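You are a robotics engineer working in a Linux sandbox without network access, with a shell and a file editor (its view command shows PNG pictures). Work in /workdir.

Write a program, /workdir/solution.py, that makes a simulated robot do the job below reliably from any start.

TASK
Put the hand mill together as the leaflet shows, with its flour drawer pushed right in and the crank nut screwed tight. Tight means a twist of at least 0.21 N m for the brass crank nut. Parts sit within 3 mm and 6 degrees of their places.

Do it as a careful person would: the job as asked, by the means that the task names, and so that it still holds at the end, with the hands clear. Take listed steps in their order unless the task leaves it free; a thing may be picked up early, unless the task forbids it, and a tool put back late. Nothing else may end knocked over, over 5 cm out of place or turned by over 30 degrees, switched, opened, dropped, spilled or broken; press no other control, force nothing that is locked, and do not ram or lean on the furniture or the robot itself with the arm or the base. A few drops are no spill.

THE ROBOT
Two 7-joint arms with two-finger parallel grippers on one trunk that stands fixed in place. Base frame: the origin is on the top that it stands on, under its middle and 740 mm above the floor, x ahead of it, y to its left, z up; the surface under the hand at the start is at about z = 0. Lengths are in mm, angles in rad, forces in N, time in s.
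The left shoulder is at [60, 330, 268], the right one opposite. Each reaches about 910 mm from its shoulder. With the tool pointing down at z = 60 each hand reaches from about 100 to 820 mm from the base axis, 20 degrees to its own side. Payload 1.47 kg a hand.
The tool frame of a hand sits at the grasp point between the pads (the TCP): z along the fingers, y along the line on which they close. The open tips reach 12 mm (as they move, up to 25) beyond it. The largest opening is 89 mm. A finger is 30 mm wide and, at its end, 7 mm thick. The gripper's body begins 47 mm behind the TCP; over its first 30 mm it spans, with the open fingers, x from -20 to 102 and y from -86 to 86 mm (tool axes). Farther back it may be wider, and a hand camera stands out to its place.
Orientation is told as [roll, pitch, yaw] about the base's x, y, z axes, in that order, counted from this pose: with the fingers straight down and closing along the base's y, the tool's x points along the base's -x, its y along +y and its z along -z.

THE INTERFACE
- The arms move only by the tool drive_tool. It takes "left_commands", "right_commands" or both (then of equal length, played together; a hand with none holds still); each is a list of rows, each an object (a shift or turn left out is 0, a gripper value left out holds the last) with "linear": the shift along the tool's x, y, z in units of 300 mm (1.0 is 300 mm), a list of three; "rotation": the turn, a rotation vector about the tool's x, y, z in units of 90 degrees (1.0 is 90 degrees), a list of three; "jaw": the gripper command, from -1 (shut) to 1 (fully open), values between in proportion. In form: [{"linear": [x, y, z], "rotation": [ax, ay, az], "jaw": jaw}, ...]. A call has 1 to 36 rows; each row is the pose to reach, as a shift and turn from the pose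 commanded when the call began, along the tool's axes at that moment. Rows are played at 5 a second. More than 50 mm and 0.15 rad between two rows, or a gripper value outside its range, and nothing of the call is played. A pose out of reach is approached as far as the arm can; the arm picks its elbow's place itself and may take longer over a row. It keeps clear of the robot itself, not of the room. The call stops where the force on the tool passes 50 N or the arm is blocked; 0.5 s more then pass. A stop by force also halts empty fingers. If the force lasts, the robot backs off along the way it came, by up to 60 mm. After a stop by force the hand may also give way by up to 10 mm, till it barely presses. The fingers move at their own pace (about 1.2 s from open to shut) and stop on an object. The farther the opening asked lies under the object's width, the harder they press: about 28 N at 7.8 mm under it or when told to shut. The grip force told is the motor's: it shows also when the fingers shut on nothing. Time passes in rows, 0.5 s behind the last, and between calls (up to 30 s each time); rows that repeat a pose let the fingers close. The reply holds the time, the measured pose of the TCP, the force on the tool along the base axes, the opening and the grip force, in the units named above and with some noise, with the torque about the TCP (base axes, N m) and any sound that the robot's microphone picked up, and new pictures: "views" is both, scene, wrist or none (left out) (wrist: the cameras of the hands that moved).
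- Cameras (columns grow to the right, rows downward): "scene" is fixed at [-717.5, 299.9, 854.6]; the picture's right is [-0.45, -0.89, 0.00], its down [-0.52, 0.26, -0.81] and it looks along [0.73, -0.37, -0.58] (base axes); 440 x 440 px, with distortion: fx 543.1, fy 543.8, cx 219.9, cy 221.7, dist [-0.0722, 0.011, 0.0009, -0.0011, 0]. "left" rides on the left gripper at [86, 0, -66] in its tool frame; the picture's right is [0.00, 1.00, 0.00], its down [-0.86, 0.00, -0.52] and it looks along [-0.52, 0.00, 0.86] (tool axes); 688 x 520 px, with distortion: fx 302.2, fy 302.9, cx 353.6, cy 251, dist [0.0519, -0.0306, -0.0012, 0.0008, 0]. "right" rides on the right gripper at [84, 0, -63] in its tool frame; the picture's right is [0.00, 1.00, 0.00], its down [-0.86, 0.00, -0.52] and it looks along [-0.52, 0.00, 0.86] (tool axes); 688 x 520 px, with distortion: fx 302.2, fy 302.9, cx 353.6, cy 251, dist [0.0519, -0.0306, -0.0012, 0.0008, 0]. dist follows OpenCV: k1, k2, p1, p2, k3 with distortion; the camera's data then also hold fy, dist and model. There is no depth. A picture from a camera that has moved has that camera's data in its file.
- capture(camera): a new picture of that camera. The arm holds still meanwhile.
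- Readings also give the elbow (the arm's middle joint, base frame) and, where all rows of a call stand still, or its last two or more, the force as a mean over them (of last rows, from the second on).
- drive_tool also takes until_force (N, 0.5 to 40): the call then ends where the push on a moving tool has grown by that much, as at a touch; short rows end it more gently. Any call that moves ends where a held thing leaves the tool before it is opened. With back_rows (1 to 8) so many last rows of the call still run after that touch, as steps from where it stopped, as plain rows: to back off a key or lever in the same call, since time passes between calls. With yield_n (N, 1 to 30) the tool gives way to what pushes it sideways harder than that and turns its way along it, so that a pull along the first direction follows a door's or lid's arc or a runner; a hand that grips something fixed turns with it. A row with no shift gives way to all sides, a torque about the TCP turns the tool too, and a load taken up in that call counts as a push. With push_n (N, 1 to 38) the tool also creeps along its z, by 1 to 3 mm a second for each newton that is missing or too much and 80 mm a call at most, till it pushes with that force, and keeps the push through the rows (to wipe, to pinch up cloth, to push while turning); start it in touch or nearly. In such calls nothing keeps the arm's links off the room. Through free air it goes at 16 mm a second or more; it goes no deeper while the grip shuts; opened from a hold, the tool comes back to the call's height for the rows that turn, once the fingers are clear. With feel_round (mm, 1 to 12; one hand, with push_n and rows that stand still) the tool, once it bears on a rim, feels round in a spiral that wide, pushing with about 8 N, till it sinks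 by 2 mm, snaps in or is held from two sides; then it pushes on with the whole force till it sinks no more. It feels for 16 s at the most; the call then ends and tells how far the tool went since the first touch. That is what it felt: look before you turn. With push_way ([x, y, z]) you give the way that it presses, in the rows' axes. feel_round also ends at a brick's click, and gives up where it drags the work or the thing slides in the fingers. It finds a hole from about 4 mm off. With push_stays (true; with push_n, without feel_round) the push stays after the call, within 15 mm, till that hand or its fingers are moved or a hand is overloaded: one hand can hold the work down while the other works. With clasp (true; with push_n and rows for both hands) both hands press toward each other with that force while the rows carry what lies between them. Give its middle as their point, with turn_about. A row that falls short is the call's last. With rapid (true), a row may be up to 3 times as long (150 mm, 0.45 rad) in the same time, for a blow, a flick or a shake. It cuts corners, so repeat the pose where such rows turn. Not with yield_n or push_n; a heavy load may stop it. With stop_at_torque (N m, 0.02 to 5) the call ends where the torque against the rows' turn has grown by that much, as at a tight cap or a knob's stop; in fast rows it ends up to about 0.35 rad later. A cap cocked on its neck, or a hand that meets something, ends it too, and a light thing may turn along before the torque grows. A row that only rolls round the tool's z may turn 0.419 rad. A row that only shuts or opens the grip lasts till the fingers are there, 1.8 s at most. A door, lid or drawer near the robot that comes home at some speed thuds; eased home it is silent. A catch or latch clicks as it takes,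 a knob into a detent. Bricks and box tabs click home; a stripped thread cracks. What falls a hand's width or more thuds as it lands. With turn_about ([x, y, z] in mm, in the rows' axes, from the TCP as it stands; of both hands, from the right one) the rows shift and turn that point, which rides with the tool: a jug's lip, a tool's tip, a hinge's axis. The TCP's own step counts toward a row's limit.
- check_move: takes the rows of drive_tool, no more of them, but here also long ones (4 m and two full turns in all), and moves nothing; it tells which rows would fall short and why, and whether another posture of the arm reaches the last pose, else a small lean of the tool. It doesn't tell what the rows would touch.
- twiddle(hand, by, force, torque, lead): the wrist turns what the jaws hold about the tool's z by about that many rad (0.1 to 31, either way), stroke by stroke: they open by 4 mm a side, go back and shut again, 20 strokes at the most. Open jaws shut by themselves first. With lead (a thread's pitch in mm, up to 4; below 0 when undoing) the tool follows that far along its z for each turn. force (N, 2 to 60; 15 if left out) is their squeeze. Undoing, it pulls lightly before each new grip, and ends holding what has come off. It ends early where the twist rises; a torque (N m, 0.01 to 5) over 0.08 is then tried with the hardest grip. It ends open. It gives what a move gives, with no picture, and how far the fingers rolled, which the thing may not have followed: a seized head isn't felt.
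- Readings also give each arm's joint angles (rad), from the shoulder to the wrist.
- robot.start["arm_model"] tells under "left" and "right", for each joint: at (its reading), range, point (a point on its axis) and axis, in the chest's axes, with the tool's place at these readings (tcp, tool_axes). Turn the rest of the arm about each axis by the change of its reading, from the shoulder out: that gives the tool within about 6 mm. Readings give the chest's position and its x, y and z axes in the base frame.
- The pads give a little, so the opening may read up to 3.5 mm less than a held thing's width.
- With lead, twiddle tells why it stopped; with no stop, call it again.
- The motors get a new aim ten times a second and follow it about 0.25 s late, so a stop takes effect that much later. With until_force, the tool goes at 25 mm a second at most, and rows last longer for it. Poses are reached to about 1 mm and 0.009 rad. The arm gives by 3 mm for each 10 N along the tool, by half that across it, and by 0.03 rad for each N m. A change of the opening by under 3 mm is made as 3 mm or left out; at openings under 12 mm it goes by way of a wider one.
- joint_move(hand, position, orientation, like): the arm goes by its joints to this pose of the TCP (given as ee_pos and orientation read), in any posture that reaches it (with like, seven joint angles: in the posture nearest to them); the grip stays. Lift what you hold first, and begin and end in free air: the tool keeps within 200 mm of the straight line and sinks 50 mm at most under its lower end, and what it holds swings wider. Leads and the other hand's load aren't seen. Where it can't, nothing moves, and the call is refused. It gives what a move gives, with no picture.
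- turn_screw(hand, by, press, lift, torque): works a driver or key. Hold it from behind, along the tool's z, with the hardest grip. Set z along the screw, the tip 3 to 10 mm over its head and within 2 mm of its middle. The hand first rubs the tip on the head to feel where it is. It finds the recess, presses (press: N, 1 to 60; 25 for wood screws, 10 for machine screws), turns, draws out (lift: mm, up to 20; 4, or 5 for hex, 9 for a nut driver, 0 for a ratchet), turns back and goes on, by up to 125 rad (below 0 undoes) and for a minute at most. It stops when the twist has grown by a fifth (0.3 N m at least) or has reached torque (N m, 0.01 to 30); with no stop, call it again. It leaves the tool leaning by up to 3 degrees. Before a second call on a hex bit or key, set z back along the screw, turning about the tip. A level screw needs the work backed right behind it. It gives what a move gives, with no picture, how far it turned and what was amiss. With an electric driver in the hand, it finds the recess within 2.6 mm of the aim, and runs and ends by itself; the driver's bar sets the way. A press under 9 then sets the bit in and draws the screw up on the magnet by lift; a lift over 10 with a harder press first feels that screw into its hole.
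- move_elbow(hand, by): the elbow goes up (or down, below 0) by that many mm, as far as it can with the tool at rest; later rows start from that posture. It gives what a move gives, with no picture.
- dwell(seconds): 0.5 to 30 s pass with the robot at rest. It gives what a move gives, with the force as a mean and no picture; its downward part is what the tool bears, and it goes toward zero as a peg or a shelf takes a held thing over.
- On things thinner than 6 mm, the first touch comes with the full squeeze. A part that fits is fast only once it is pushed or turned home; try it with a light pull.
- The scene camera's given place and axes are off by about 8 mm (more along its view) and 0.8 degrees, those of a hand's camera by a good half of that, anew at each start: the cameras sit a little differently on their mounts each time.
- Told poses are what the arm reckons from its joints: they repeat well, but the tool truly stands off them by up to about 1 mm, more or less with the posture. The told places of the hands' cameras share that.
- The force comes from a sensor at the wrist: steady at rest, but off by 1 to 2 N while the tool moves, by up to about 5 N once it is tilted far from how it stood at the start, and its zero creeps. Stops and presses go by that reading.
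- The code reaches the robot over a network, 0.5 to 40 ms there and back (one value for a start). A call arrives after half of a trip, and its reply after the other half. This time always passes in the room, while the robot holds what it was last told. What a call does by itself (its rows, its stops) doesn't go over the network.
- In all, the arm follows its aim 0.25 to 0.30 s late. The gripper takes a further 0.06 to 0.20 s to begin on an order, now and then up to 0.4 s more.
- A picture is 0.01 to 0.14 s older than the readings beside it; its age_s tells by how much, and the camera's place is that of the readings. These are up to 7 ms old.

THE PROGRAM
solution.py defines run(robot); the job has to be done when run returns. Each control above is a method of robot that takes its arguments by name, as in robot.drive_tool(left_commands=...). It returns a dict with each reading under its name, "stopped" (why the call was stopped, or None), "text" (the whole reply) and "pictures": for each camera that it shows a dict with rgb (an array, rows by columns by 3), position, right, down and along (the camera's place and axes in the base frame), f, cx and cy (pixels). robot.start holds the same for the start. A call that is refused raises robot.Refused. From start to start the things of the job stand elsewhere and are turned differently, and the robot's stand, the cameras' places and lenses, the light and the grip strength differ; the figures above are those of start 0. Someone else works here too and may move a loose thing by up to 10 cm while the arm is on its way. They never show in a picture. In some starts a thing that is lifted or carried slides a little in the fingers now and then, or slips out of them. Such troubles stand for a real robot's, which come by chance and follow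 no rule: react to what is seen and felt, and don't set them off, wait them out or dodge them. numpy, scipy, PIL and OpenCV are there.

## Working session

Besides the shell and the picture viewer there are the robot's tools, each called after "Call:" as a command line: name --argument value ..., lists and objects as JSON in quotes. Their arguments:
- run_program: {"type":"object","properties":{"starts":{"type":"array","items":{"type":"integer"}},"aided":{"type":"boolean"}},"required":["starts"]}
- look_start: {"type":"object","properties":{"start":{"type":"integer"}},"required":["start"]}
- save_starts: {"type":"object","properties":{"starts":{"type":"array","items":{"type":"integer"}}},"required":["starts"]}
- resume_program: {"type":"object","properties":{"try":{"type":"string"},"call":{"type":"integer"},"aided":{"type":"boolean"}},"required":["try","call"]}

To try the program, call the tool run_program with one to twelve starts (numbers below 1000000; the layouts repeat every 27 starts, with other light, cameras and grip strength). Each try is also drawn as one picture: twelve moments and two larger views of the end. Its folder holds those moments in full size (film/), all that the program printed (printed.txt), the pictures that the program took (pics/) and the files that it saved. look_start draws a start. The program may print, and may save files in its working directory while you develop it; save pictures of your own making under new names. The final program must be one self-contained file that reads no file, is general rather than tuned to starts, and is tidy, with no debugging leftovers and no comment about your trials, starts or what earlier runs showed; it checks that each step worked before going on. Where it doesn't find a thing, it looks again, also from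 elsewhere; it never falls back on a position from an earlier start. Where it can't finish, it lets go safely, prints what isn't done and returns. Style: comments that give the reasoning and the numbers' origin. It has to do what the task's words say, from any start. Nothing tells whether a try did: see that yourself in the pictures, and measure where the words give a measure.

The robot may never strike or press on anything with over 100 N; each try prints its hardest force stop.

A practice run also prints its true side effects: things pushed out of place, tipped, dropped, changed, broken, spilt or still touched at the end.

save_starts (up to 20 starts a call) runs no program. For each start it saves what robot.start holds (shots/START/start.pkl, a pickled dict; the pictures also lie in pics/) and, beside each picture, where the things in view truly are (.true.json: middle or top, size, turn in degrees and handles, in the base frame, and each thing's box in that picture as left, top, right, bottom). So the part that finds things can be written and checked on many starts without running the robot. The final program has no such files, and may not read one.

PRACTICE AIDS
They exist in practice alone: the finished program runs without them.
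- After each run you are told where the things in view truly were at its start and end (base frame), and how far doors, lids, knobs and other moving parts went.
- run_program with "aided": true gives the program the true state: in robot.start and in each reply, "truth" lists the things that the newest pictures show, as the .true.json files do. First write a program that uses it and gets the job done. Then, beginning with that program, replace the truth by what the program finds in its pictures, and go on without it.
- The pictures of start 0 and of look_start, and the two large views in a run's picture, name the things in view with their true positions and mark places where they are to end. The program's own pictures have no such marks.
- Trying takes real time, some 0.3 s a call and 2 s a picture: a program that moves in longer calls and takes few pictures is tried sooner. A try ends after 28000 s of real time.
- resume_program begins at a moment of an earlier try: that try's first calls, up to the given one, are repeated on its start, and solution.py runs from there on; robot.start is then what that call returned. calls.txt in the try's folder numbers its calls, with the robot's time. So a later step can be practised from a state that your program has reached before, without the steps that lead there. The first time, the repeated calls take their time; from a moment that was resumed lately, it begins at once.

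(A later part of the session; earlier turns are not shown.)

```bash
cd /workdir/dev; cat src/36_hunt.py src/50_room.py
```

```text
# ---------------------------------------------------------------------------------------------
# Finding a part that has fallen, and may lie any way up
# ---------------------------------------------------------------------------------------------

def hull_mask(shape, pixels):
    mask = np.zeros(shape, np.uint8)
    return cv2.fillConvexPoly(mask, cv2.convexHull(np.int32(pixels)), 1) if len(pixels) else mask


def evidence_of(thing, view, known):
    """For each pixel, the logarithm of the odds that it shows the thing rather than the table or
    one of the known things: from -3.3 to 3.3. What lies beyond the table tells nothing."""
    def likeness(each):
        materials = {material for material, _ in each.pieces} - {HOLE}
        return np.max([view.likeness(material) for material in materials], axis=0) / np.float32(255)

    shape, background = view.table.shape, view.likeness(TABLE) / np.float32(255)
    table = hull_mask(shape, np.argwhere(cv2.erode(np.uint8(view.table), np.ones((7, 7))).T))
    for other in known:
        outlines = (view.project(outline_points([solid], 24)) for solid in placed(other.pose, other.solids))
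        covered = np.max([hull_mask(shape, pixels[pixels[:, 0] > -1000]) for pixels in outlines], axis=0)
        if covered.any():
            background = np.maximum(background, cv2.dilate(covered, np.ones((5, 5))) * (0.04 + likeness(other)))
            table |= covered
    return table * np.log((0.04 + likeness(thing)) / (0.04 + background))


def is_flat(poses):
    return np.abs(poses[:, 2, 2]) > 1 - 1e-9


class Cutout:
    """The evidence round a place, as a camera that looks straight at the place would see it."""

    def __init__(self, view, evidence, centre, reach, cell):
        eye = view.pose[:3, 3]
        camera = pose_of(eye, Rotation.align_vectors([centre - eye], [[0, 0, 1]])[0].as_matrix())
        distance, self.half = np.linalg.norm(centre - eye), int(reach / cell)
        self.to_camera, self.focal = inverse(camera), np.float32(distance / cell)
        offsets = cell * np.arange(-self.half, self.half + 1)
        plane = carried(camera, grid_points(offsets, offsets, distance))
        pixels = view.project(plane)
        self.evidence = view.sample(evidence, pixels) * view.shows(plane, pixels)

    def covered(self, poses, points):
        """For each pose, the sum of the evidence in the cells that the points cover."""
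        x, y, z = np.moveaxis(np.float32(self.to_camera @ poses)[:, :3] @ points, 1, 0)
        rows, columns = (np.int32(each * self.focal / z + self.half + 0.5).clip(0, 2 * self.half) for each in (x, y))
        cells = np.zeros((len(poses), self.evidence.size), np.float32)
        np.put_along_axis(cells, rows * len(self.evidence) + columns, 1, axis=1)
        return cells @ self.evidence.ravel()


class Hunt:
    """Finds the poses in which a thing's outlines cover most of the evidence for it."""

    def __init__(self, thing, views, known):
        self.thing, self.views, self.random = thing, views, np.random.default_rng(0)
        self.evidence = [evidence_of(thing, view, known) for view in views]
        # About 1500 grains stand for the thing; they cover about 200 cells of a cutout.
        self.spacing = 2 * (len(thing.grains(2)[0]) / 1500) ** (1 / 3)
        grains = thing.grains(self.spacing)[0]
        self.grains = np.float32(np.c_[grains, np.ones(len(grains))].T)
        self.solids = [solid for other in known for solid in placed(other.pose, other.solids)]
        self.solids.append(block(-2000, 2000, -2000, 2000, -200, 0))
        self.cutouts = self.supports = None

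    def places(self):
        """Up to three places, on or near a support, at which the pictures agree on evidence."""
        x, y, _ = np.mean([view.pose[:3, 3] for view in self.views], axis=0)
        offsets, radius = np.arange(-480, 481, 6.0), self.thing.radius
        points = np.array([grid_points(x + offsets, y + offsets, z) for z in np.arange(8, 290, 12)])
        total, weights = np.zeros((2,) + points.shape[:-1], np.float32)
        for view, evidence in zip(self.views, self.evidence):
            for layer, sums, count in zip(points, total, weights):
                pixels = view.project(layer)
                shown = view.shows(layer, pixels)
                sums += view.sample(evidence, pixels) * shown
                count += shown
        agreed = (total / np.maximum(weights, 2)).clip(0) ** 2
        scores = np.array([cv2.GaussianBlur(layer, (0, 0), radius / 18) for layer in agreed]).ravel()
        order = np.argsort(-scores)[:20000]
        points, scores = points.reshape(-1, 3)[order], scores[order]
        gaps = Solids(self.solids).distance(points).min(1)
        scores *= (0 < gaps) & (gaps < 0.7 * radius)
        places, least = [], max(0.25, 0.2 * scores.max())
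        while len(places) < 3 and scores.max() > least:
            places.append(points[scores.argmax()])
            scores *= np.linalg.norm(points - places[-1], axis=1) > 1.3 * radius
        return places

    def scores(self, poses):
        """Up to 0.8 for a perfect outline. A part neither floats nor reaches into anything, and
        most parts come to rest flat on their top or foot."""
        batches = np.array_split(poses, 1 + len(poses) // 200)
        covered = np.concatenate([sum(cutout.covered(batch, self.grains) for cutout in self.cutouts) for batch in batches])
        gaps = self.supports.distance(carried(poses, outline_points(self.thing.solids))).min((1, 2))
        return covered / (700 * len(self.cutouts)) - 0.01 * np.abs(gaps) + 0.06 * is_flat(poses)

    def shaken(self, poses, by):
        """Shifted and turned at random, by about this share of the thing's size; flat poses stay flat."""
        shifts, turns = self.random.normal(0, by, (2, len(poses), 3)) * (self.random.random((2, len(poses), 1)) < 0.7)
        turns[is_flat(poses), :2] = 0
        moved = poses.copy()
        moved[:, :3, :3] = Rotation.from_rotvec(1.5 * turns).as_matrix() @ poses[:, :3, :3]
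        moved[:, :3, 3] += shifts * self.thing.radius + (poses - moved)[:, :3, :3] @ self.thing.middle
        return moved

    def poses_near(self, place):
        """Many poses are tried at random; ever fewer of them, turned different ways, are improved."""
        thing, reach = self.thing, 1.5 * self.thing.radius + 15
        self.cutouts = [Cutout(view, evidence, place, reach, 1.25 * self.spacing)
                        for view, evidence in zip(self.views, self.evidence)]
        self.supports = Solids(self.solids[-1:] + [solid for solid in self.solids if Solids([solid]).distance(place) < reach])
        turns = list(Rotation.random(1500 if thing.symmetry == 1 else 300, self.random).as_matrix())
        turns += [turn @ flip for turn in rot_z(np.arange(0, 6.2, 0.2)) for flip in (np.eye(3), DOWN[:3, :3])]
        poses = np.array([pose_of(place - turn @ thing.middle, turn) for turn in turns])
        scores = self.scores(poses)
        for count, tries, steps in ((100, 8, (0.2, 0.2, 0.15, 0.1)), (24, 12, (0.15, 0.1, 0.1, 0.06, 0.06, 0.04)),
                                    (8, 20, (0.05, 0.04, 0.03, 0.02, 0.02, 0.01))):
            order = np.argsort(-scores)
            axes = poses[order, :3, (0 if thing.symmetry == 1 else 2):3].reshape(len(order), -1)
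            axes = np.c_[axes, is_flat(poses[order])]
            kept = order[~np.tril(cdist(axes, axes) < 1.2 / count ** 0.5, -1).any(1)][:count]
            poses, scores = poses[kept], scores[kept]
            for step in steps:
                tried = self.shaken(np.repeat(poses, tries, 0), step)
                results = self.scores(tried).reshape(-1, tries)
                better = results.max(1) > scores
                poses[better] = tried.reshape(-1, tries, 4, 4)[better, results[better].argmax(1)]
                scores = np.maximum(scores, results.max(1))
        return poses[scores > max(scores.max() - 0.2, 0.05)]


# ---------------------------------------------------------------------------------------------
# The room: what is where
# ---------------------------------------------------------------------------------------------
LOOKOUT_HEIGHT = 335.0  # the open fingers then pass 58 mm over the tallest thing, the leaflet
CLOSE_LOOK = 140.0  # from that far over a part, a pixel is 0.75 mm
LOOKOUT_TURNS = np.radians([-135, -45, 45, 135])  # of the last joint: four pictures all round
LOOKOUTS = [(560, -150), (560, 150), (380, -520), (380, 520), (200, -130), (200, 130)]
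FOUND = 0.5  # of a thing that is there, 0.7 to 1 of the marks agree
SURE = 0.7
# Large things first: they tell what they hide, and where nothing else can stand.
SEARCH_ORDER = ["leaflet", "base", "casing", "hopper", "holder", "cover", "drawer", "runner stone",
                "bed stone", "crank", "nut", "shaft"]


def moves(x=0, y=0, z=0, yaw=0, step=1.5, turn=0.03):
    """All moves up to so far either way, on a grid."""
    axes = [each * np.arange(-int(limit / each), int(limit / each) + 1)
            for limit, each in zip((x, y, z, yaw), (step, step, step, turn))]
    return np.array([upright(*move) for move in product(*axes)])


def searches_for(thing, reach):
    """For a thing on the table that may be reach mm off."""
    if thing.name == "leaflet":
        return [moves(y=reach, yaw=0.13, step=2, turn=0.01), moves(x=150, step=2)]
    if thing.name.endswith("stone"):
        # Its outline does not tell how its square is turned.
        return [moves(reach, reach, step=reach / 8), moves(yaw=0.8)]
    return [moves(reach, reach, yaw=0.07 * bool(thing.symmetry), step=reach / 8, turn=0.07)]


class Room:
    def __init__(self, robot):
        self.robot = robot
        self.things = mill_things()
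        self.arms = [Arm(name, robot, self) for name in ("right", "left")]
        self.last_arm = self.arms[0]
        pictures = robot.start["pictures"]
        self.overview = [arm.view_of(pictures[arm.name]) for arm in self.arms]
        self.scene = View(pictures["scene"], None, np.zeros(6), self.robot_spheres())
        self.been = np.zeros((0, 2))
        self.update_walls()
        # Till the things are found, anything up to the leaflet's height may stand anywhere.
        self.unknown = [block(210, 1200, -900, 900, 0, 263)]

    def other(self, arm):
        return self.arms[arm is self.arms[0]]

    def robot_spheres(self):
        mast = np.array(beads(0, (0, 0, 25), (0, 0, 85), 60, 2) + beads(0, (-5, 0, 110), (-170, 0, 750), 30, 22))
        parts = [arm.spheres(arm.q, hand_spheres(arm.opening)) for arm in self.arms]
        parts.append((mast[:, 1:4], mast[:, 4]))
        return tuple(np.concatenate(arrays) for arrays in zip(*parts))

    def update_walls(self):
        """The wall stands behind the table, so it lies outside the convex hull of all the table
        that was seen and of the places where the arms were. A line is (nx, ny, d)."""
        self.table = seen_table(self.overview + [self.scene])
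        self.table_edges = ConvexHull(self.table).equations
        self.been = np.r_[self.been, self.robot_spheres()[0][:, :2]]
        lines = ConvexHull(np.r_[self.table, self.been]).equations
        self.walls = lines[lines[:, 0] > 0.3]

    def standing(self, without=()):
        return [thing for thing in self.things.values()
                if thing.pose is not None and not thing.held and thing not in without]

    def standing_solids(self, without=()):
        return [solid for thing in self.standing(without) for solid in placed(thing.pose, thing.solids)]

    def holder_of(self, thing):
        return next((arm for arm in self.arms if arm.load is thing), None)

    def place_of(self, thing):
        return (self.holder_of(thing).tool @ thing.in_hand if thing.held else thing.pose)[:3, 3]

    # --- Measuring ---------------------------------------------------------------------------

    def sighting(self, view, thing):
        others = self.standing_solids([thing])
        for arm in self.arms:
            if arm.load and arm.load is not thing:
                others += placed((view.tool if view.mount is arm.mount else arm.tool) @ arm.load.in_hand, arm.load.solids)
        return Sighting(view, thing, others)

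    def sightings(self, views, thing):
        """The thing in the four nearest pictures that show enough of it."""
        views = sorted(views, key=lambda view: np.linalg.norm(view.pose[:3, 3] - self.place_of(thing)))
        sightings = (self.sighting(view, thing) for view in views)
        return list(islice((each for each in sightings if len(each.edges) >= 8), 4))

    def measure(self, views, thing, searches=(), deviations=STANDING, about=np.eye(4), least=FOUND):
        """Fits a thing to pictures. Tells the share of its marks that agree; if too few do, it
        tells 0 and the thing stays where it was taken to be.

        searches: lists of moves; from each in turn the best is taken before a fit. These and the
        deviations that the fit may make count in the frame about, given in the thing's axes.
        """
        before, play = (thing.pose, thing.in_hand), {thing: play_of(deviations, about)}
        for search in searches:
            sightings, search = self.sightings(views, thing), about @ search @ inverse(about)
            if sightings:
                thing.move(search[sum(each.strength(each.pose @ search) for each in sightings).argmax()])
                fit(sightings, play, (3,))
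        share = fit(self.sightings(views, thing), play, (3, 2))
        if share < least:
            thing.pose, thing.in_hand = before
        return share * (share >= least)

    def calibrate(self, rounds):
        """Fits both hands' cameras and all things to the pictures together."""
        things = [thing for thing in self.standing() if thing.name not in ("shaft", "leaflet")]
        fingers = [finger_sighting(views) for views in rounds]
        play = {thing: play_of(STANDING) for thing in things} | {each.thing: RIGID for each in fingers}
        for reaches in ((10, 7), (5, 4), (3, 2)):
            sightings = [self.sighting(view, thing) for view in self.overview for thing in things]
            fit(sightings + fingers, play, reaches, calibrate=True)
        for thing in things:
            thing.settle()

    # --- Finding -----------------------------------------------------------------------------

    def is_free(self, places):
        """Whether places lie on the table and beside all that is known to stand there."""
        feet = [drum(60, 0, 100, *arm.shoulder[:2]) for arm in self.arms]
        low = [(pose, size) for pose, size in MAST + feet + self.standing_solids() if pose[2, 3] - size[2] < 10]
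        on_table = (places[..., :2] @ self.table_edges[:, :2].T + self.table_edges[:, 2]).max(-1) < 20
        return on_table & (Solids(low).distance(places + [0, 0, 1]).min(-1) > 4)

    def chart(self, views, cell):
        return Chart(views, self.table.min(0), self.table.max(0), cell)

    def guesses(self, thing, chart):
        """(score, pose) from a thing's colours. The stones' squares are too small to tell so."""
        looks_round = thing.name.endswith("stone") or not thing.symmetry
        yaws = np.arange(1 if looks_round else 48 // thing.symmetry) * np.pi / 24
        thing.pose = None
        found = chart.guesses(thing, yaws, self.is_free, 10 if thing.name == "leaflet" else 4)
        return [(score, pose) for score, pose in found if score > 0.15]

    def locate(self, thing, chart, least):
        """Tries the guesses from a thing's colours against its edges, and keeps the best."""
        options = [(0, None)]
        for score, thing.pose in self.guesses(thing, chart):
            share = self.measure(chart.views, thing, searches_for(thing, 3 * chart.cell), least=least)
            options.append((score * share, thing.pose))
        thing.pose = max(options, key=first)[1]
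        if thing.pose is not None:
            thing.settle()

    def locate_all(self, things, views, least):
        """Tells which of the things are still missing."""
        fine, coarse = self.chart(views, 4), self.chart(views, 12)
        for thing in sorted(things, key=lambda thing: SEARCH_ORDER.index(thing.name)):
            if not thing.fallen:
                self.locate(thing, coarse if thing.name == "leaflet" else fine, least)
        return [thing for thing in things if thing.pose is None]

    def locate_fallen(self, thing, views):
        """Outlines tell roughly how a part may lie, its edges decide. Tells the share that agrees."""
        hunt, options = Hunt(thing, views, self.standing([thing])), [(-np.inf, 0, None)]
        deviations, middle = [3, 3, 3, 4 / thing.radius, 4 / thing.radius, 0.2], pose_of(thing.middle)
        for place in hunt.places():
            for thing.pose in hunt.poses_near(place):
                fit(self.sightings(views, thing), {thing: play_of(deviations, middle)}, (6, 4))
                share = self.measure(views, thing, [moves(z=3, yaw=0.8)] * (thing.symmetry == 4), deviations, middle, 0)
                # The marks for it, less those against it: upside down, the nut has just a few more.
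                marks = (2 * share - 1) * sum(len(each.edges) for each in self.sightings(views, thing))
                options.append((marks + 500 * hunt.scores(thing.pose[None])[0], share, thing.pose))
        _, share, thing.pose = max(options, key=first)
        return share

    def hunt(self, thing, views):
        """Looks for a part any way up, and makes sure from close by. Tells whether it was found."""
        fallen, thing.fallen = thing.fallen, True
        for look in range(4):
            share = self.locate_fallen(thing, views)
            if look and share > FOUND:
                if thing.name == "casing" and thing.pose[2, 2] < 0:
                    thing.move(upright(z=thing.height) @ DOWN)  # It is the same either way up.
                if thing.on_table:
                    thing.settle()
                return True
            if share < (0.4 if look else 0.25):
                break
            *place, height = carried(thing.pose, thing.middle)
            views = self.look_from(place, height + CLOSE_LOOK) or views
        thing.pose, thing.fallen = None, fallen
        return False

    def find(self, things, views, near=None):
        """Locates things; till all are found, the hands look from further places.

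        near: once parts have been handled, the places to look first. Parts may then lie any way up.
        """
        before, newest = {thing: thing.pose for thing in things}, views
        for thing in things:
            thing.pose = None
        lookouts = list(near) + sorted(LOOKOUTS, key=lambda place: cdist([place], near).min()) if near else LOOKOUTS
        for count, place in enumerate(lookouts + [None]):
            things = self.locate_all(things, views, SURE if count < 3 else FOUND)
            things = [thing for thing in things if not (near and newest and thing.name in UNDERSIDES and self.hunt(thing, newest))]
            # The leaflet matters only as something in the way.
            if place is None or (all(thing.name == "leaflet" for thing in things) and count >= 2 * len(things)):
                break
            newest = self.look_from(place)
            views = views + newest
        for thing in things:
            thing.pose = before[thing]  # The arms still keep clear of where it was last seen.
        missing = [thing.name for thing in things if thing.name != "leaflet"]
        if missing:
            raise Trouble("cannot find the " + ", ".join(missing))

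    # --- Looking round -----------------------------------------------------------------------

    def go_to_lookout(self, arm, wanted, height=LOOKOUT_HEIGHT):
        """Takes the hand as near to a place over the table as it can turn all round there."""
        clearance = arm.clearance()
        places = np.concatenate([grid_points(np.arange(60, 700, 40.0), np.arange(-600, 601, 40.0), z).reshape(-1, 3)
                                 for z in np.arange(height, max(height + 60, LOOKOUT_HEIGHT + 30), 60)])
        for place in places[np.argsort(np.linalg.norm(places - [*wanted, height], axis=1))[:600]]:
            x, y, _ = place - arm.shoulder
            options = arm.postures(upright(*place, np.arctan2(y, x) + np.pi) @ DOWN)
            if len(options) and arm.strain(options).min() < 1:
                turning = np.tile(options[arm.strain(options).argmin()], (13, 1))
                turning[:, 6] = np.linspace(LOOKOUT_TURNS[0], LOOKOUT_TURNS[-1], 13)
                if clearance.of_postures(turning).min() > TRAVEL_SLACK:
                    return arm.try_travel(turning[0 if arm.q[6] < 0 else -1])
        return False

    def look_round(self, arm):
        """Pictures from where the hand is, with the last joint turned as far round as there is room."""
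        views, clearance = [], arm.clearance()
        for turn in LOOKOUT_TURNS[::1 if arm.q[6] < 0 else -1]:
            goal = np.r_[arm.q[:6], turn]
            if abs(arm.q[6] - turn) < 0.1 or (clearance.of_postures(np.linspace(arm.q, goal, 20)).min() > 5
                                              and arm.leg(arm.q, goal)):
                views.append(arm.look())
        return views or [arm.look()]

    def look_from(self, place, height=LOOKOUT_HEIGHT):
        """The pictures that the nearer free hand takes over a place, if it gets there."""
        arm = min(self.arms, key=lambda arm: (bool(arm.load), np.linalg.norm(arm.shoulder[:2] - place)))
        self.make_way_for(arm)
        return self.look_round(arm) if self.go_to_lookout(arm, place, height) else []

    def survey(self):
        for arm in sorted(self.arms, key=lambda arm: -arm.mirror * arm.tool[1, 3]):
            self.go_to_lookout(arm, (320, -230 * arm.mirror))
        rounds = [self.look_round(arm) for arm in self.arms]
        for views in rounds:
            calibrate_by_fingers(views)
            self.overview += views
        self.update_walls()
        for arm in self.arms:
            self.choose_home(arm)
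        # The fingers tell little about a camera's tilt; the plainest things, found by colour, do.
        chart = self.chart(self.overview, 5)
        for name in ("base", "casing", "drawer", "cover", "runner stone", "bed stone", "crank", "nut"):
            self.things[name].pose = max(self.guesses(self.things[name], chart), key=first, default=(0, None))[1]
        self.calibrate(rounds)
        shaft = self.things["shaft"]
        self.find([thing for thing in self.things.values() if thing is not shaft], self.overview)
        self.calibrate(rounds)
        shaft.pose = self.things["holder"].pose @ IN_HOLDER
        self.unknown = []

    def choose_home(self, arm):
        """The arm waits drawn in, high up and turned away from the middle of the table."""
        clearance = arm.clearance()
        for bearing in np.radians([90, 110, 70, 130, 50, 150, 30]) * -arm.mirror:
            place = arm.shoulder + rot_z(bearing) @ [290, 0, LOOKOUT_HEIGHT - arm.shoulder[2]]
            options = arm.postures(upright(*place, bearing + np.pi) @ DOWN)
            arm.home = options[arm.strain(options).argmin()]
            if clearance.of_postures(arm.home[None])[0] > TRAVEL_SLACK:
                return
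        arm.home = arm.q

    def make_way_for(self, arm):
        other = self.other(arm)
        if not other.load and not is_near(other.tool, other.tool_at(other.home), 10, 0.1):
            other.travel(other.home)


def finger_sighting(views):
    """The fingers are the one thing that stays dark in all pictures of a hand's camera."""
    view = copy.copy(views[0])
    view.smooth = np.max([each.smooth for each in views], axis=0)
    view.sight = np.full_like(view.sight, 1e4)
    return Sighting(view, open_fingers())


def calibrate_by_fingers(views):
    """A camera that sits 10 mm off sees the fingers 30 px off, so the fit begins at many places."""
    mount, results = views[0].mount, []
    for shift in product((0, -7, 7), (0, -7, 7), (0, -10, 10, -20, 20)):
        mount[:] = *shift, 0, 0, 0
        fingers = finger_sighting(views)
        share = fit([fingers], {fingers.thing: RIGID}, (25, 12, 6, 3), calibrate=True)
        results.append((share, mount.copy()))
        if share > 0.95:
            break
    mount[:] = max(results, key=first)[1]
    for view in views:
        view.draw_robot()
```

```bash
cd /workdir/dev; cat src/40_move.py
```

```text
# ---------------------------------------------------------------------------------------------
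# Keeping clear, and moving
# ---------------------------------------------------------------------------------------------
OPEN = 88.8  # the largest opening
TRAVEL_SLACK = 15.0  # kept on top of all margins while an arm goes by its joints
CARRY_LEG = 90.0  # a move by the joints takes a second or so: a load then goes at 0.1 m/s
SWEEP = np.array([450, 450, 300, 350, 150, 200, 60.0])  # roughly, mm of arm moved per rad


def outline_points(solids, corners=None):
    """Points round the foot and the top of solids: enough to tell whether they would touch."""
    points = []
    for pose, (a, b, half_height, radius) in solids:
        if radius:
            angles = np.linspace(0, 2 * np.pi, corners or (10 if radius > 15 else 4), endpoint=False)
            rim = radius * np.c_[np.cos(angles), np.sin(angles)]
        else:
            rim = [(x, y) for x in np.linspace(-a, a, 2 + int(a / 12))
                   for y in np.linspace(-b, b, 2 + int(b / 12)) if abs(x) == a or abs(y) == b]
        points += [carried(pose, np.array([(x, y, z) for x, y in rim]))
                   for z in (-half_height, half_height)]
    return np.concatenate(points)


class Clearance:
    """Tells the slack of one arm: its least distance from anything, less the margin for it.

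    The margins follow the models' accuracy: fingers and things are known to a millimetre or two,
    the links' spheres to about 10 mm, the wall to about 15 mm.
    """

    def __init__(self, arm, opening, load=(), skip=(), load_skip=None, other_q=None):
        """load: solids that the hand holds, in tool axes. skip: things left out. load_skip: things
        that the load is meant to meet; given this, it may meet the table, too. other_q: postures
        of the other arm to keep clear of, instead of its present one."""
        self.arm = arm
        room = arm.room
        hand = hand_spheres(opening)
        points = outline_points(load) if load else np.zeros((0, 3))
        self.hand = np.r_[hand, np.c_[points, np.zeros(len(points))]]
        self.radius = np.r_[LINKS[:, 4], self.hand[:, 3]]
        self.grown = self.radius + np.select([self.radius > 40, self.radius > 10], [10, 3], 0.5)
        is_load = self.radius == 0
        self.on_table = np.where(is_load & (load_skip is not None), -np.inf, self.grown)
        solids = MAST + room.unknown
        margins, names = [6.0] * len(solids), [""] * len(solids)
        for name, thing in room.things.items():
            if name not in skip and thing.pose is not None and not thing.held:
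                solids += placed(thing.pose, thing.solids)
                margins += [thing.margin] * len(thing.solids)
                names += [name] * len(thing.solids)
        self.solids = Solids(solids)
        self.allowance = (self.grown[:, None] + margins).astype(np.float32)
        self.allowance[np.ix_(is_load, np.isin(names, list(load_skip or ())))] = -np.inf
        other = room.other(arm)
        centres, radii = other.spheres(other.q if other_q is None else other_q, hand_spheres(other.opening))
        self.other = centres.reshape(-1, 3)
        self.other_radius = np.resize(radii, len(self.other))
        self.walls = room.walls
        link = np.r_[LINKS[:, 0], np.full(len(self.hand), 6)]
        self.moving = np.arange(len(link)) >= 5  # the first five spheres are the fixed pedestal
        big = (self.radius > 10) | is_load | (np.arange(len(link)) % 4 == 0)
        # The robot itself keeps the hand up to 22 mm off the spheres of the pedestal and upper arm.
        self.own_pairs = [(np.flatnonzero(big & (link == 6)), np.flatnonzero(link <= 1), 24),
                          (np.flatnonzero(np.isin(link, (4, 5))), np.flatnonzero(link <= 1), 8),
                          (np.flatnonzero(big & (link == 6)), np.flatnonzero(np.isin(link, (2, 3))), 8)]

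    def surroundings(self, centres, which):
        """The slack of the chosen spheres toward all but the arm itself."""
        slack = (self.solids.distance(centres) - self.allowance[which]).min(-1)
        slack = np.minimum(slack, centres[..., 2] - self.on_table[which])
        if len(self.walls):
            to_wall = -(centres[..., :2] @ self.walls[:, :2].T + self.walls[:, 2]).max(-1)
            slack = np.minimum(slack, to_wall - self.grown[which] - 15)
        to_other = (cdist(centres.reshape(-1, 3), self.other) - self.other_radius).min(1)
        return np.minimum(slack, to_other.reshape(slack.shape) - self.grown[which] - 8).min(-1)

    def of_hand(self, tools):
        centres = np.array([carried(tool, self.hand[:, :3]) for tool in tools])
        return self.surroundings(centres, slice(len(LINKS), None))

    def of_postures(self, q):
        centres, _ = self.arm.spheres(q, self.hand)
        slack = self.surroundings(centres[:, self.moving], self.moving)
        for far, near, margin in self.own_pairs:
            gaps = np.linalg.norm(centres[:, far, None] - centres[:, None, near], axis=-1)
            gaps -= self.radius[far, None] + self.radius[near] + margin
            slack = np.minimum(slack, gaps.min((1, 2)))
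        return slack

    def best_posture(self, tools):
        """(cost, posture) to begin with for going straight through the poses, or None.

        In straight moves the arm changes its joints as little as it can, so each posture is
        followed by the nearest one at the next pose.
        """
        steps = [tools[0]]
        for goal in tools[1:]:
            steps += between(steps[-1], goal, 35, 0.3)
        if self.of_hand(steps).min() < 0:
            return None
        trail = []
        for tool in steps:
            options = self.arm.postures(tool)
            if not len(options):
                return None
            trail.append(options[cdist(trail[-1], options).argmin(1)] if trail else options)
        trail = np.stack(trail, 1)
        trail = trail[np.abs(np.diff(trail, axis=1)).max((1, 2), initial=0) < 0.45]
        cost = self.arm.strain(trail).max(1, initial=0)
        order = np.argsort(cost)
        for begin in range(0, len(order), 24):
            batch = order[begin:begin + 24:2]
            slack = self.of_postures(trail[batch].reshape(-1, 7)).reshape(len(batch), -1).min(1)
            if slack.max() >= 0:
                total = np.where(slack >= 0, cost[batch] + 4 / (slack + 2).clip(2, 20), np.inf)
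                return total.min(), trail[batch[total.argmin()], 0]
        return None


class Journey:
    """Finds postures between which an arm can go by its joints, from one posture to another."""

    def __init__(self, clearance, start, goal, slack):
        self.clearance, self.arm, self.slack = clearance, clearance.arm, slack
        self.ends = np.array([start, goal])
        self.end_slack = clearance.of_postures(self.ends)

    def spare(self, q):
        """The slack asked for tapers toward the ends, which may lie close to things."""
        near = cdist(q * SWEEP, self.ends * SWEEP)
        asked = np.minimum((self.end_slack - 0.5 + 0.002 * self.slack * near).min(1), self.slack)
        return self.clearance.of_postures(q) - asked

    @staticmethod
    def steps(a, b):
        return np.linspace(a, b, 3 + int(np.abs((b - a) * SWEEP).sum() / 25))

    def toll(self, a, b):
        """What a leg costs on top of its length."""
        q = self.steps(a, b)
        if self.spare(q[2::5]).min() < 0 or self.spare(q).min() < 0:
            return np.inf
        # A load is best carried no more tilted than it is at the ends.
        tilts = np.arccos(-self.arm.frames(np.r_[self.ends, q])[1][:, 6, 2, 2].clip(-1, 1))
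        return 2500 * max(0.0, tilts.max() - tilts[:2].max() - 0.25) if self.arm.load else 0.0

    def shortest(self, nodes):
        """The best route over way points, or None; a leg is tested only once a route wants it."""
        nodes = np.r_[self.ends, nodes[self.spare(nodes) >= 0]]
        length = cdist(nodes * SWEEP, nodes * SWEEP)
        cost, tested = length + length ** 2 / 3000 + 60, set()
        for _ in range(500):
            total, before = dijkstra(cost, indices=0, return_predecessors=True)
            if not np.isfinite(total[1]):
                break
            route = [1]
            while route[0]:
                route.insert(0, before[route[0]])
            legs = [leg for leg in zip(route, route[1:]) if leg not in tested]
            if not legs:
                return list(nodes[route])
            for a, b in legs:
                tested |= {(a, b), (b, a)}
                cost[a, b] = cost[b, a] = cost[a, b] + self.toll(nodes[a], nodes[b])
        return None

    def grow(self, tree, toward):
        """Adds a branch to a tree (a list of routes), as far as it is free; tells whether it got there."""
        route = tree[cdist([toward * SWEEP], [each[-1] * SWEEP for each in tree]).argmin()]
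        q = self.steps(route[-1], toward)
        free = 1
        while free < len(q) and self.spare(q[free:free + 3]).min() >= 0:
            free += 3
        if free > 1:
            tree.append(route + [q[:free][-1]])
        return free >= len(q)

    def explore(self, nodes):
        """For narrow ways: trees grow from both ends toward random postures till they meet."""
        trees, random = [[[end]] for end in self.ends], self.arm.random
        for count in range(1500):
            one, other = trees[count % 2], trees[1 - count % 2]
            middle = one[random.integers(len(one))][-1] if count % 4 < 2 else random.choice(nodes)
            size = len(one)
            self.grow(one, np.clip(middle + random.normal(0, 0.25, 7), self.arm.low + 0.1, self.arm.high - 0.1))
            if len(one) > size and self.grow(other, one[-1][-1]):
                route = trees[0][-1] + trees[1][-1][-2::-1]
                return self.shortest(np.array(route[1:-1])) or route
        return None

    def route(self):
        if self.toll(*self.ends) == 0:
            return list(self.ends)
        nodes = self.arm.way_points(*self.ends)
        return self.shortest(nodes) or (self.explore(nodes) if self.slack < TRAVEL_SLACK else None)


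def between(start, goal, step, turn):
    """Evenly spaced poses on the straight way from start to goal, without start."""
    six = six_of(inverse(start) @ goal)
    count = int(max(np.linalg.norm(six[:3]) / step, np.linalg.norm(six[3:]) / turn)) + 1
    return [start @ small_move(six * k / count) for k in range(1, count + 1)]


class Arm(Build):
    """One arm with its hand: readings and moves."""

    def __init__(self, name, robot, room):
        super().__init__(name, robot.start)
        self.robot, self.room = robot, room
        self.random = np.random.default_rng(1)
        self.load = self.hold = None  # the thing in the hand, and the grip on it
        self.read(robot.start)
        self.aim = self.tool  # the commanded pose, from which rows count
        self.home = self.q  # where it waits while the other arm works
        self.mount = np.zeros(6)
        self.camera = inverse(self.tool) @ told_pose(robot.start["pictures"][name])

    def read(self, reply):
        turn = Rotation.from_euler("xyz", reply[self.name + "_orientation"]).as_matrix()
        self.tool = pose_of(reply[self.name + "_ee_pos"], turn) @ DOWN
        self.q = np.array(reply[self.name + "_joint angles"]) * self.signs
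        self.opening = reply[self.name + "_grip_width"]
        self.force = np.array(reply[self.name + "_contact_force"])
        self.moment = np.array(reply[self.name + "_moment"])

    def call(self, control, aim, **arguments):
        """Runs a control that is meant to leave the commanded pose at aim."""
        reply = getattr(self.robot, control)(**arguments)
        self.room.last_arm = self
        for arm in self.room.arms:
            arm.read(reply)
        # Readings scatter by up to 1.5 mm about the commanded pose, so the aim is the better guess
        # of it, unless the call ended elsewhere. A touch puts the tool off it, too.
        went_there = is_near(self.tool, aim, *((6, 0.06) if "until_force" in arguments else (2, 0.02)))
        self.aim = aim if went_there and not reply["stopped"] and "push_n" not in arguments else self.tool
        if self.load and ("held thing left" in (reply["stopped"] or "") or self.opening < self.hold.width - 6):
            thing = self.unload()
            raise Trouble(f"the {thing.name} slipped out of the fingers", thing)
        return reply

    def unload(self):
        thing = self.load
        thing.pose = self.tool @ thing.in_hand
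        thing.in_hand = self.load = None
        return thing

    def play(self, poses, opening=None, **options):
        rows = []
        for pose in poses:
            six = six_of(inverse(self.aim) @ pose)
            rows.append({"linear": (six[:3] / 300).tolist(),
                         "rotation": (six[3:] / (np.pi / 2)).tolist()})
            if opening is not None:
                rows[-1]["jaw"] = float(np.clip(2 * opening / OPEN - 1, -1, 1))
        return self.call("drive_tool", poses[-1], **{self.name + "_commands": rows}, **options)

    def straight(self, goal, step=25, **options):
        """Goes straight to a pose at step mm a row. Tells whether it got there unstopped."""
        poses = between(self.aim, goal, step, 0.12)
        for rows in (poses[begin:begin + 36] for begin in range(0, len(poses), 36)):
            if self.play(rows, **options)["stopped"]:
                return False
            if not is_near(self.tool, rows[-1], 12, 0.15):
                raise Trouble(f"the {self.name} arm could not follow its way")
        return True

    def go(self, goal, step=25):
        """A straight move through free air."""
        if not self.straight(goal, step):
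            raise Trouble(f"the {self.name} hand was held up on its way")

    def grip(self, opening):
        aim = self.aim
        self.play([aim], opening)
        self.aim = aim

    def view_of(self, picture):
        # A picture comes without readings, but with the place of its camera.
        tool = told_pose(picture) @ inverse(self.camera)
        return View(picture, tool, self.mount, self.room.robot_spheres())

    def look(self):
        return self.view_of(self.robot.capture(camera=self.name)["pictures"][self.name])

    def clearance(self):
        """For the arm as it is now."""
        load = placed(self.load.in_hand, self.load.solids) if self.load else ()
        return Clearance(self, self.opening, load)

    def rise(self, height):
        """Backs straight up, till nothing of hand and load is under that height or room runs out."""
        clearance = self.clearance()
        lowest = (carried(self.aim, clearance.hand[:, :3])[:, 2] - clearance.hand[:, 3]).min()
        q, by = self.q, 0
        slack = min(clearance.of_postures(q[None])[0], 0)
        while by < max(height - lowest, 30):
            options = self.postures(raised(self.aim, by + 15))
            q = options[cdist([q], options).argmin()] if len(options) else None
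            # At first the fingers may still be round a thing.
            if q is None or (by >= 60 and clearance.of_postures(q[None])[0] < slack):
                break
            by += 15
        self.play(between(self.aim, raised(self.aim, by), 12, 1), until_force=15)

    def way_points(self, start, goal):
        """Postures to travel by: above both ends, and scattered over the arm's reach."""
        found = []
        for end in (start, goal):
            for height in (30, 70, 120, 180, 250):
                options = self.postures(raised(self.tool_at(end), height))
                found += list(options[np.argsort(cdist([end], options)[0])[:1]])
        while len(found) < 170:
            place = self.random.uniform([-150, -650, -100], [650, 650, 170]) + self.shoulder
            options = self.postures(upright(*place, self.random.uniform(0, 7)) @ DOWN)
            if len(options):
                # Mostly easy postures, but some like those at the ends, should these be odd.
                like = (start, goal, None, None)[len(found) % 4]
                cost = (self.strain(options * [1, 1, 1, 1, 1, 1, 0]) if like is None
                        else cdist([like[:6]], options[:, :6])[0])
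                q = options[cost.argmin()]
                share = np.linalg.norm((q - [start, goal])[:, :6] * SWEEP[:6], axis=1) + 1
                q[6] = (start[6] * share[1] + goal[6] * share[0]) / share.sum()
                q[6] = np.clip(q[6] + self.random.normal(0, 0.4), -2.8, 2.8)
                found.append(q)
        # Postures round the direct way, for where the arm has to change its build on the way.
        nearby = np.linspace(start, goal, 60) + self.random.normal(0, 0.3, (60, 7))
        return np.r_[found, nearby[self.room_to_limits(nearby).min(1) > 0.1]]

    def try_travel(self, goal):
        """Goes to a posture by the joints, round all that is known to be in the way."""
        for _ in range(3):
            routes = (Journey(self.clearance(), self.q, goal, slack).route() for slack in (TRAVEL_SLACK, 6))
            route = next(filter(None, routes), None)
            if not route:
                break
            # With the upper arm upright, two joints share one axis and may end otherwise than asked.
            if (all(self.leg(a, b) for a, b in zip(route, route[1:]))
                    or is_near(self.tool, self.tool_at(goal), 3, 0.03)):
                return True
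        return False

    def travel(self, goal):
        if not self.try_travel(goal):
            raise Trouble(f"the {self.name} arm found no free way")

    def leg(self, start, goal):
        """joint_move takes another posture where the tool would stray 200 mm from the straight
        line or sink by 50 mm, so a leg is halved till it keeps well within that."""
        q = np.linspace(start, goal, 9)
        places = self.frames(q)[0][:, 6]
        stray = np.linalg.norm(places - np.linspace(places[0], places[-1], 9), axis=1).max()
        sink = places[[0, -1], 2].min() - places[:, 2].min()
        hurried = self.load and np.linalg.norm(places[-1] - places[0]) > CARRY_LEG
        if stray > 80 or sink > 20 or np.abs(goal - start)[:6].max() > 1.2 or hurried:
            return self.leg(start, q[4]) and self.leg(q[4], goal)
        tool = self.tool_at(goal)
        turn = (tool @ DOWN)[:3, :3]
        yaw = np.arctan2(turn[1, 0], turn[0, 0])
        rest = rot_z(-yaw) @ turn
        angles = np.array([np.arctan2(-rest[1, 2], rest[1, 1]), np.arctan2(-rest[2, 0], rest[0, 0]), yaw])
        try:
            reply = self.call("joint_move", tool, hand=self.name, position=tool[:3, 3].tolist(),
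                              orientation=angles.tolist(), like=(goal * self.signs).tolist())
        except self.robot.Refused:
            return False
        if reply["stopped"]:
            raise Trouble(f"the {self.name} arm met something on its way")
        return np.abs(self.q - goal).max() < 0.3
```

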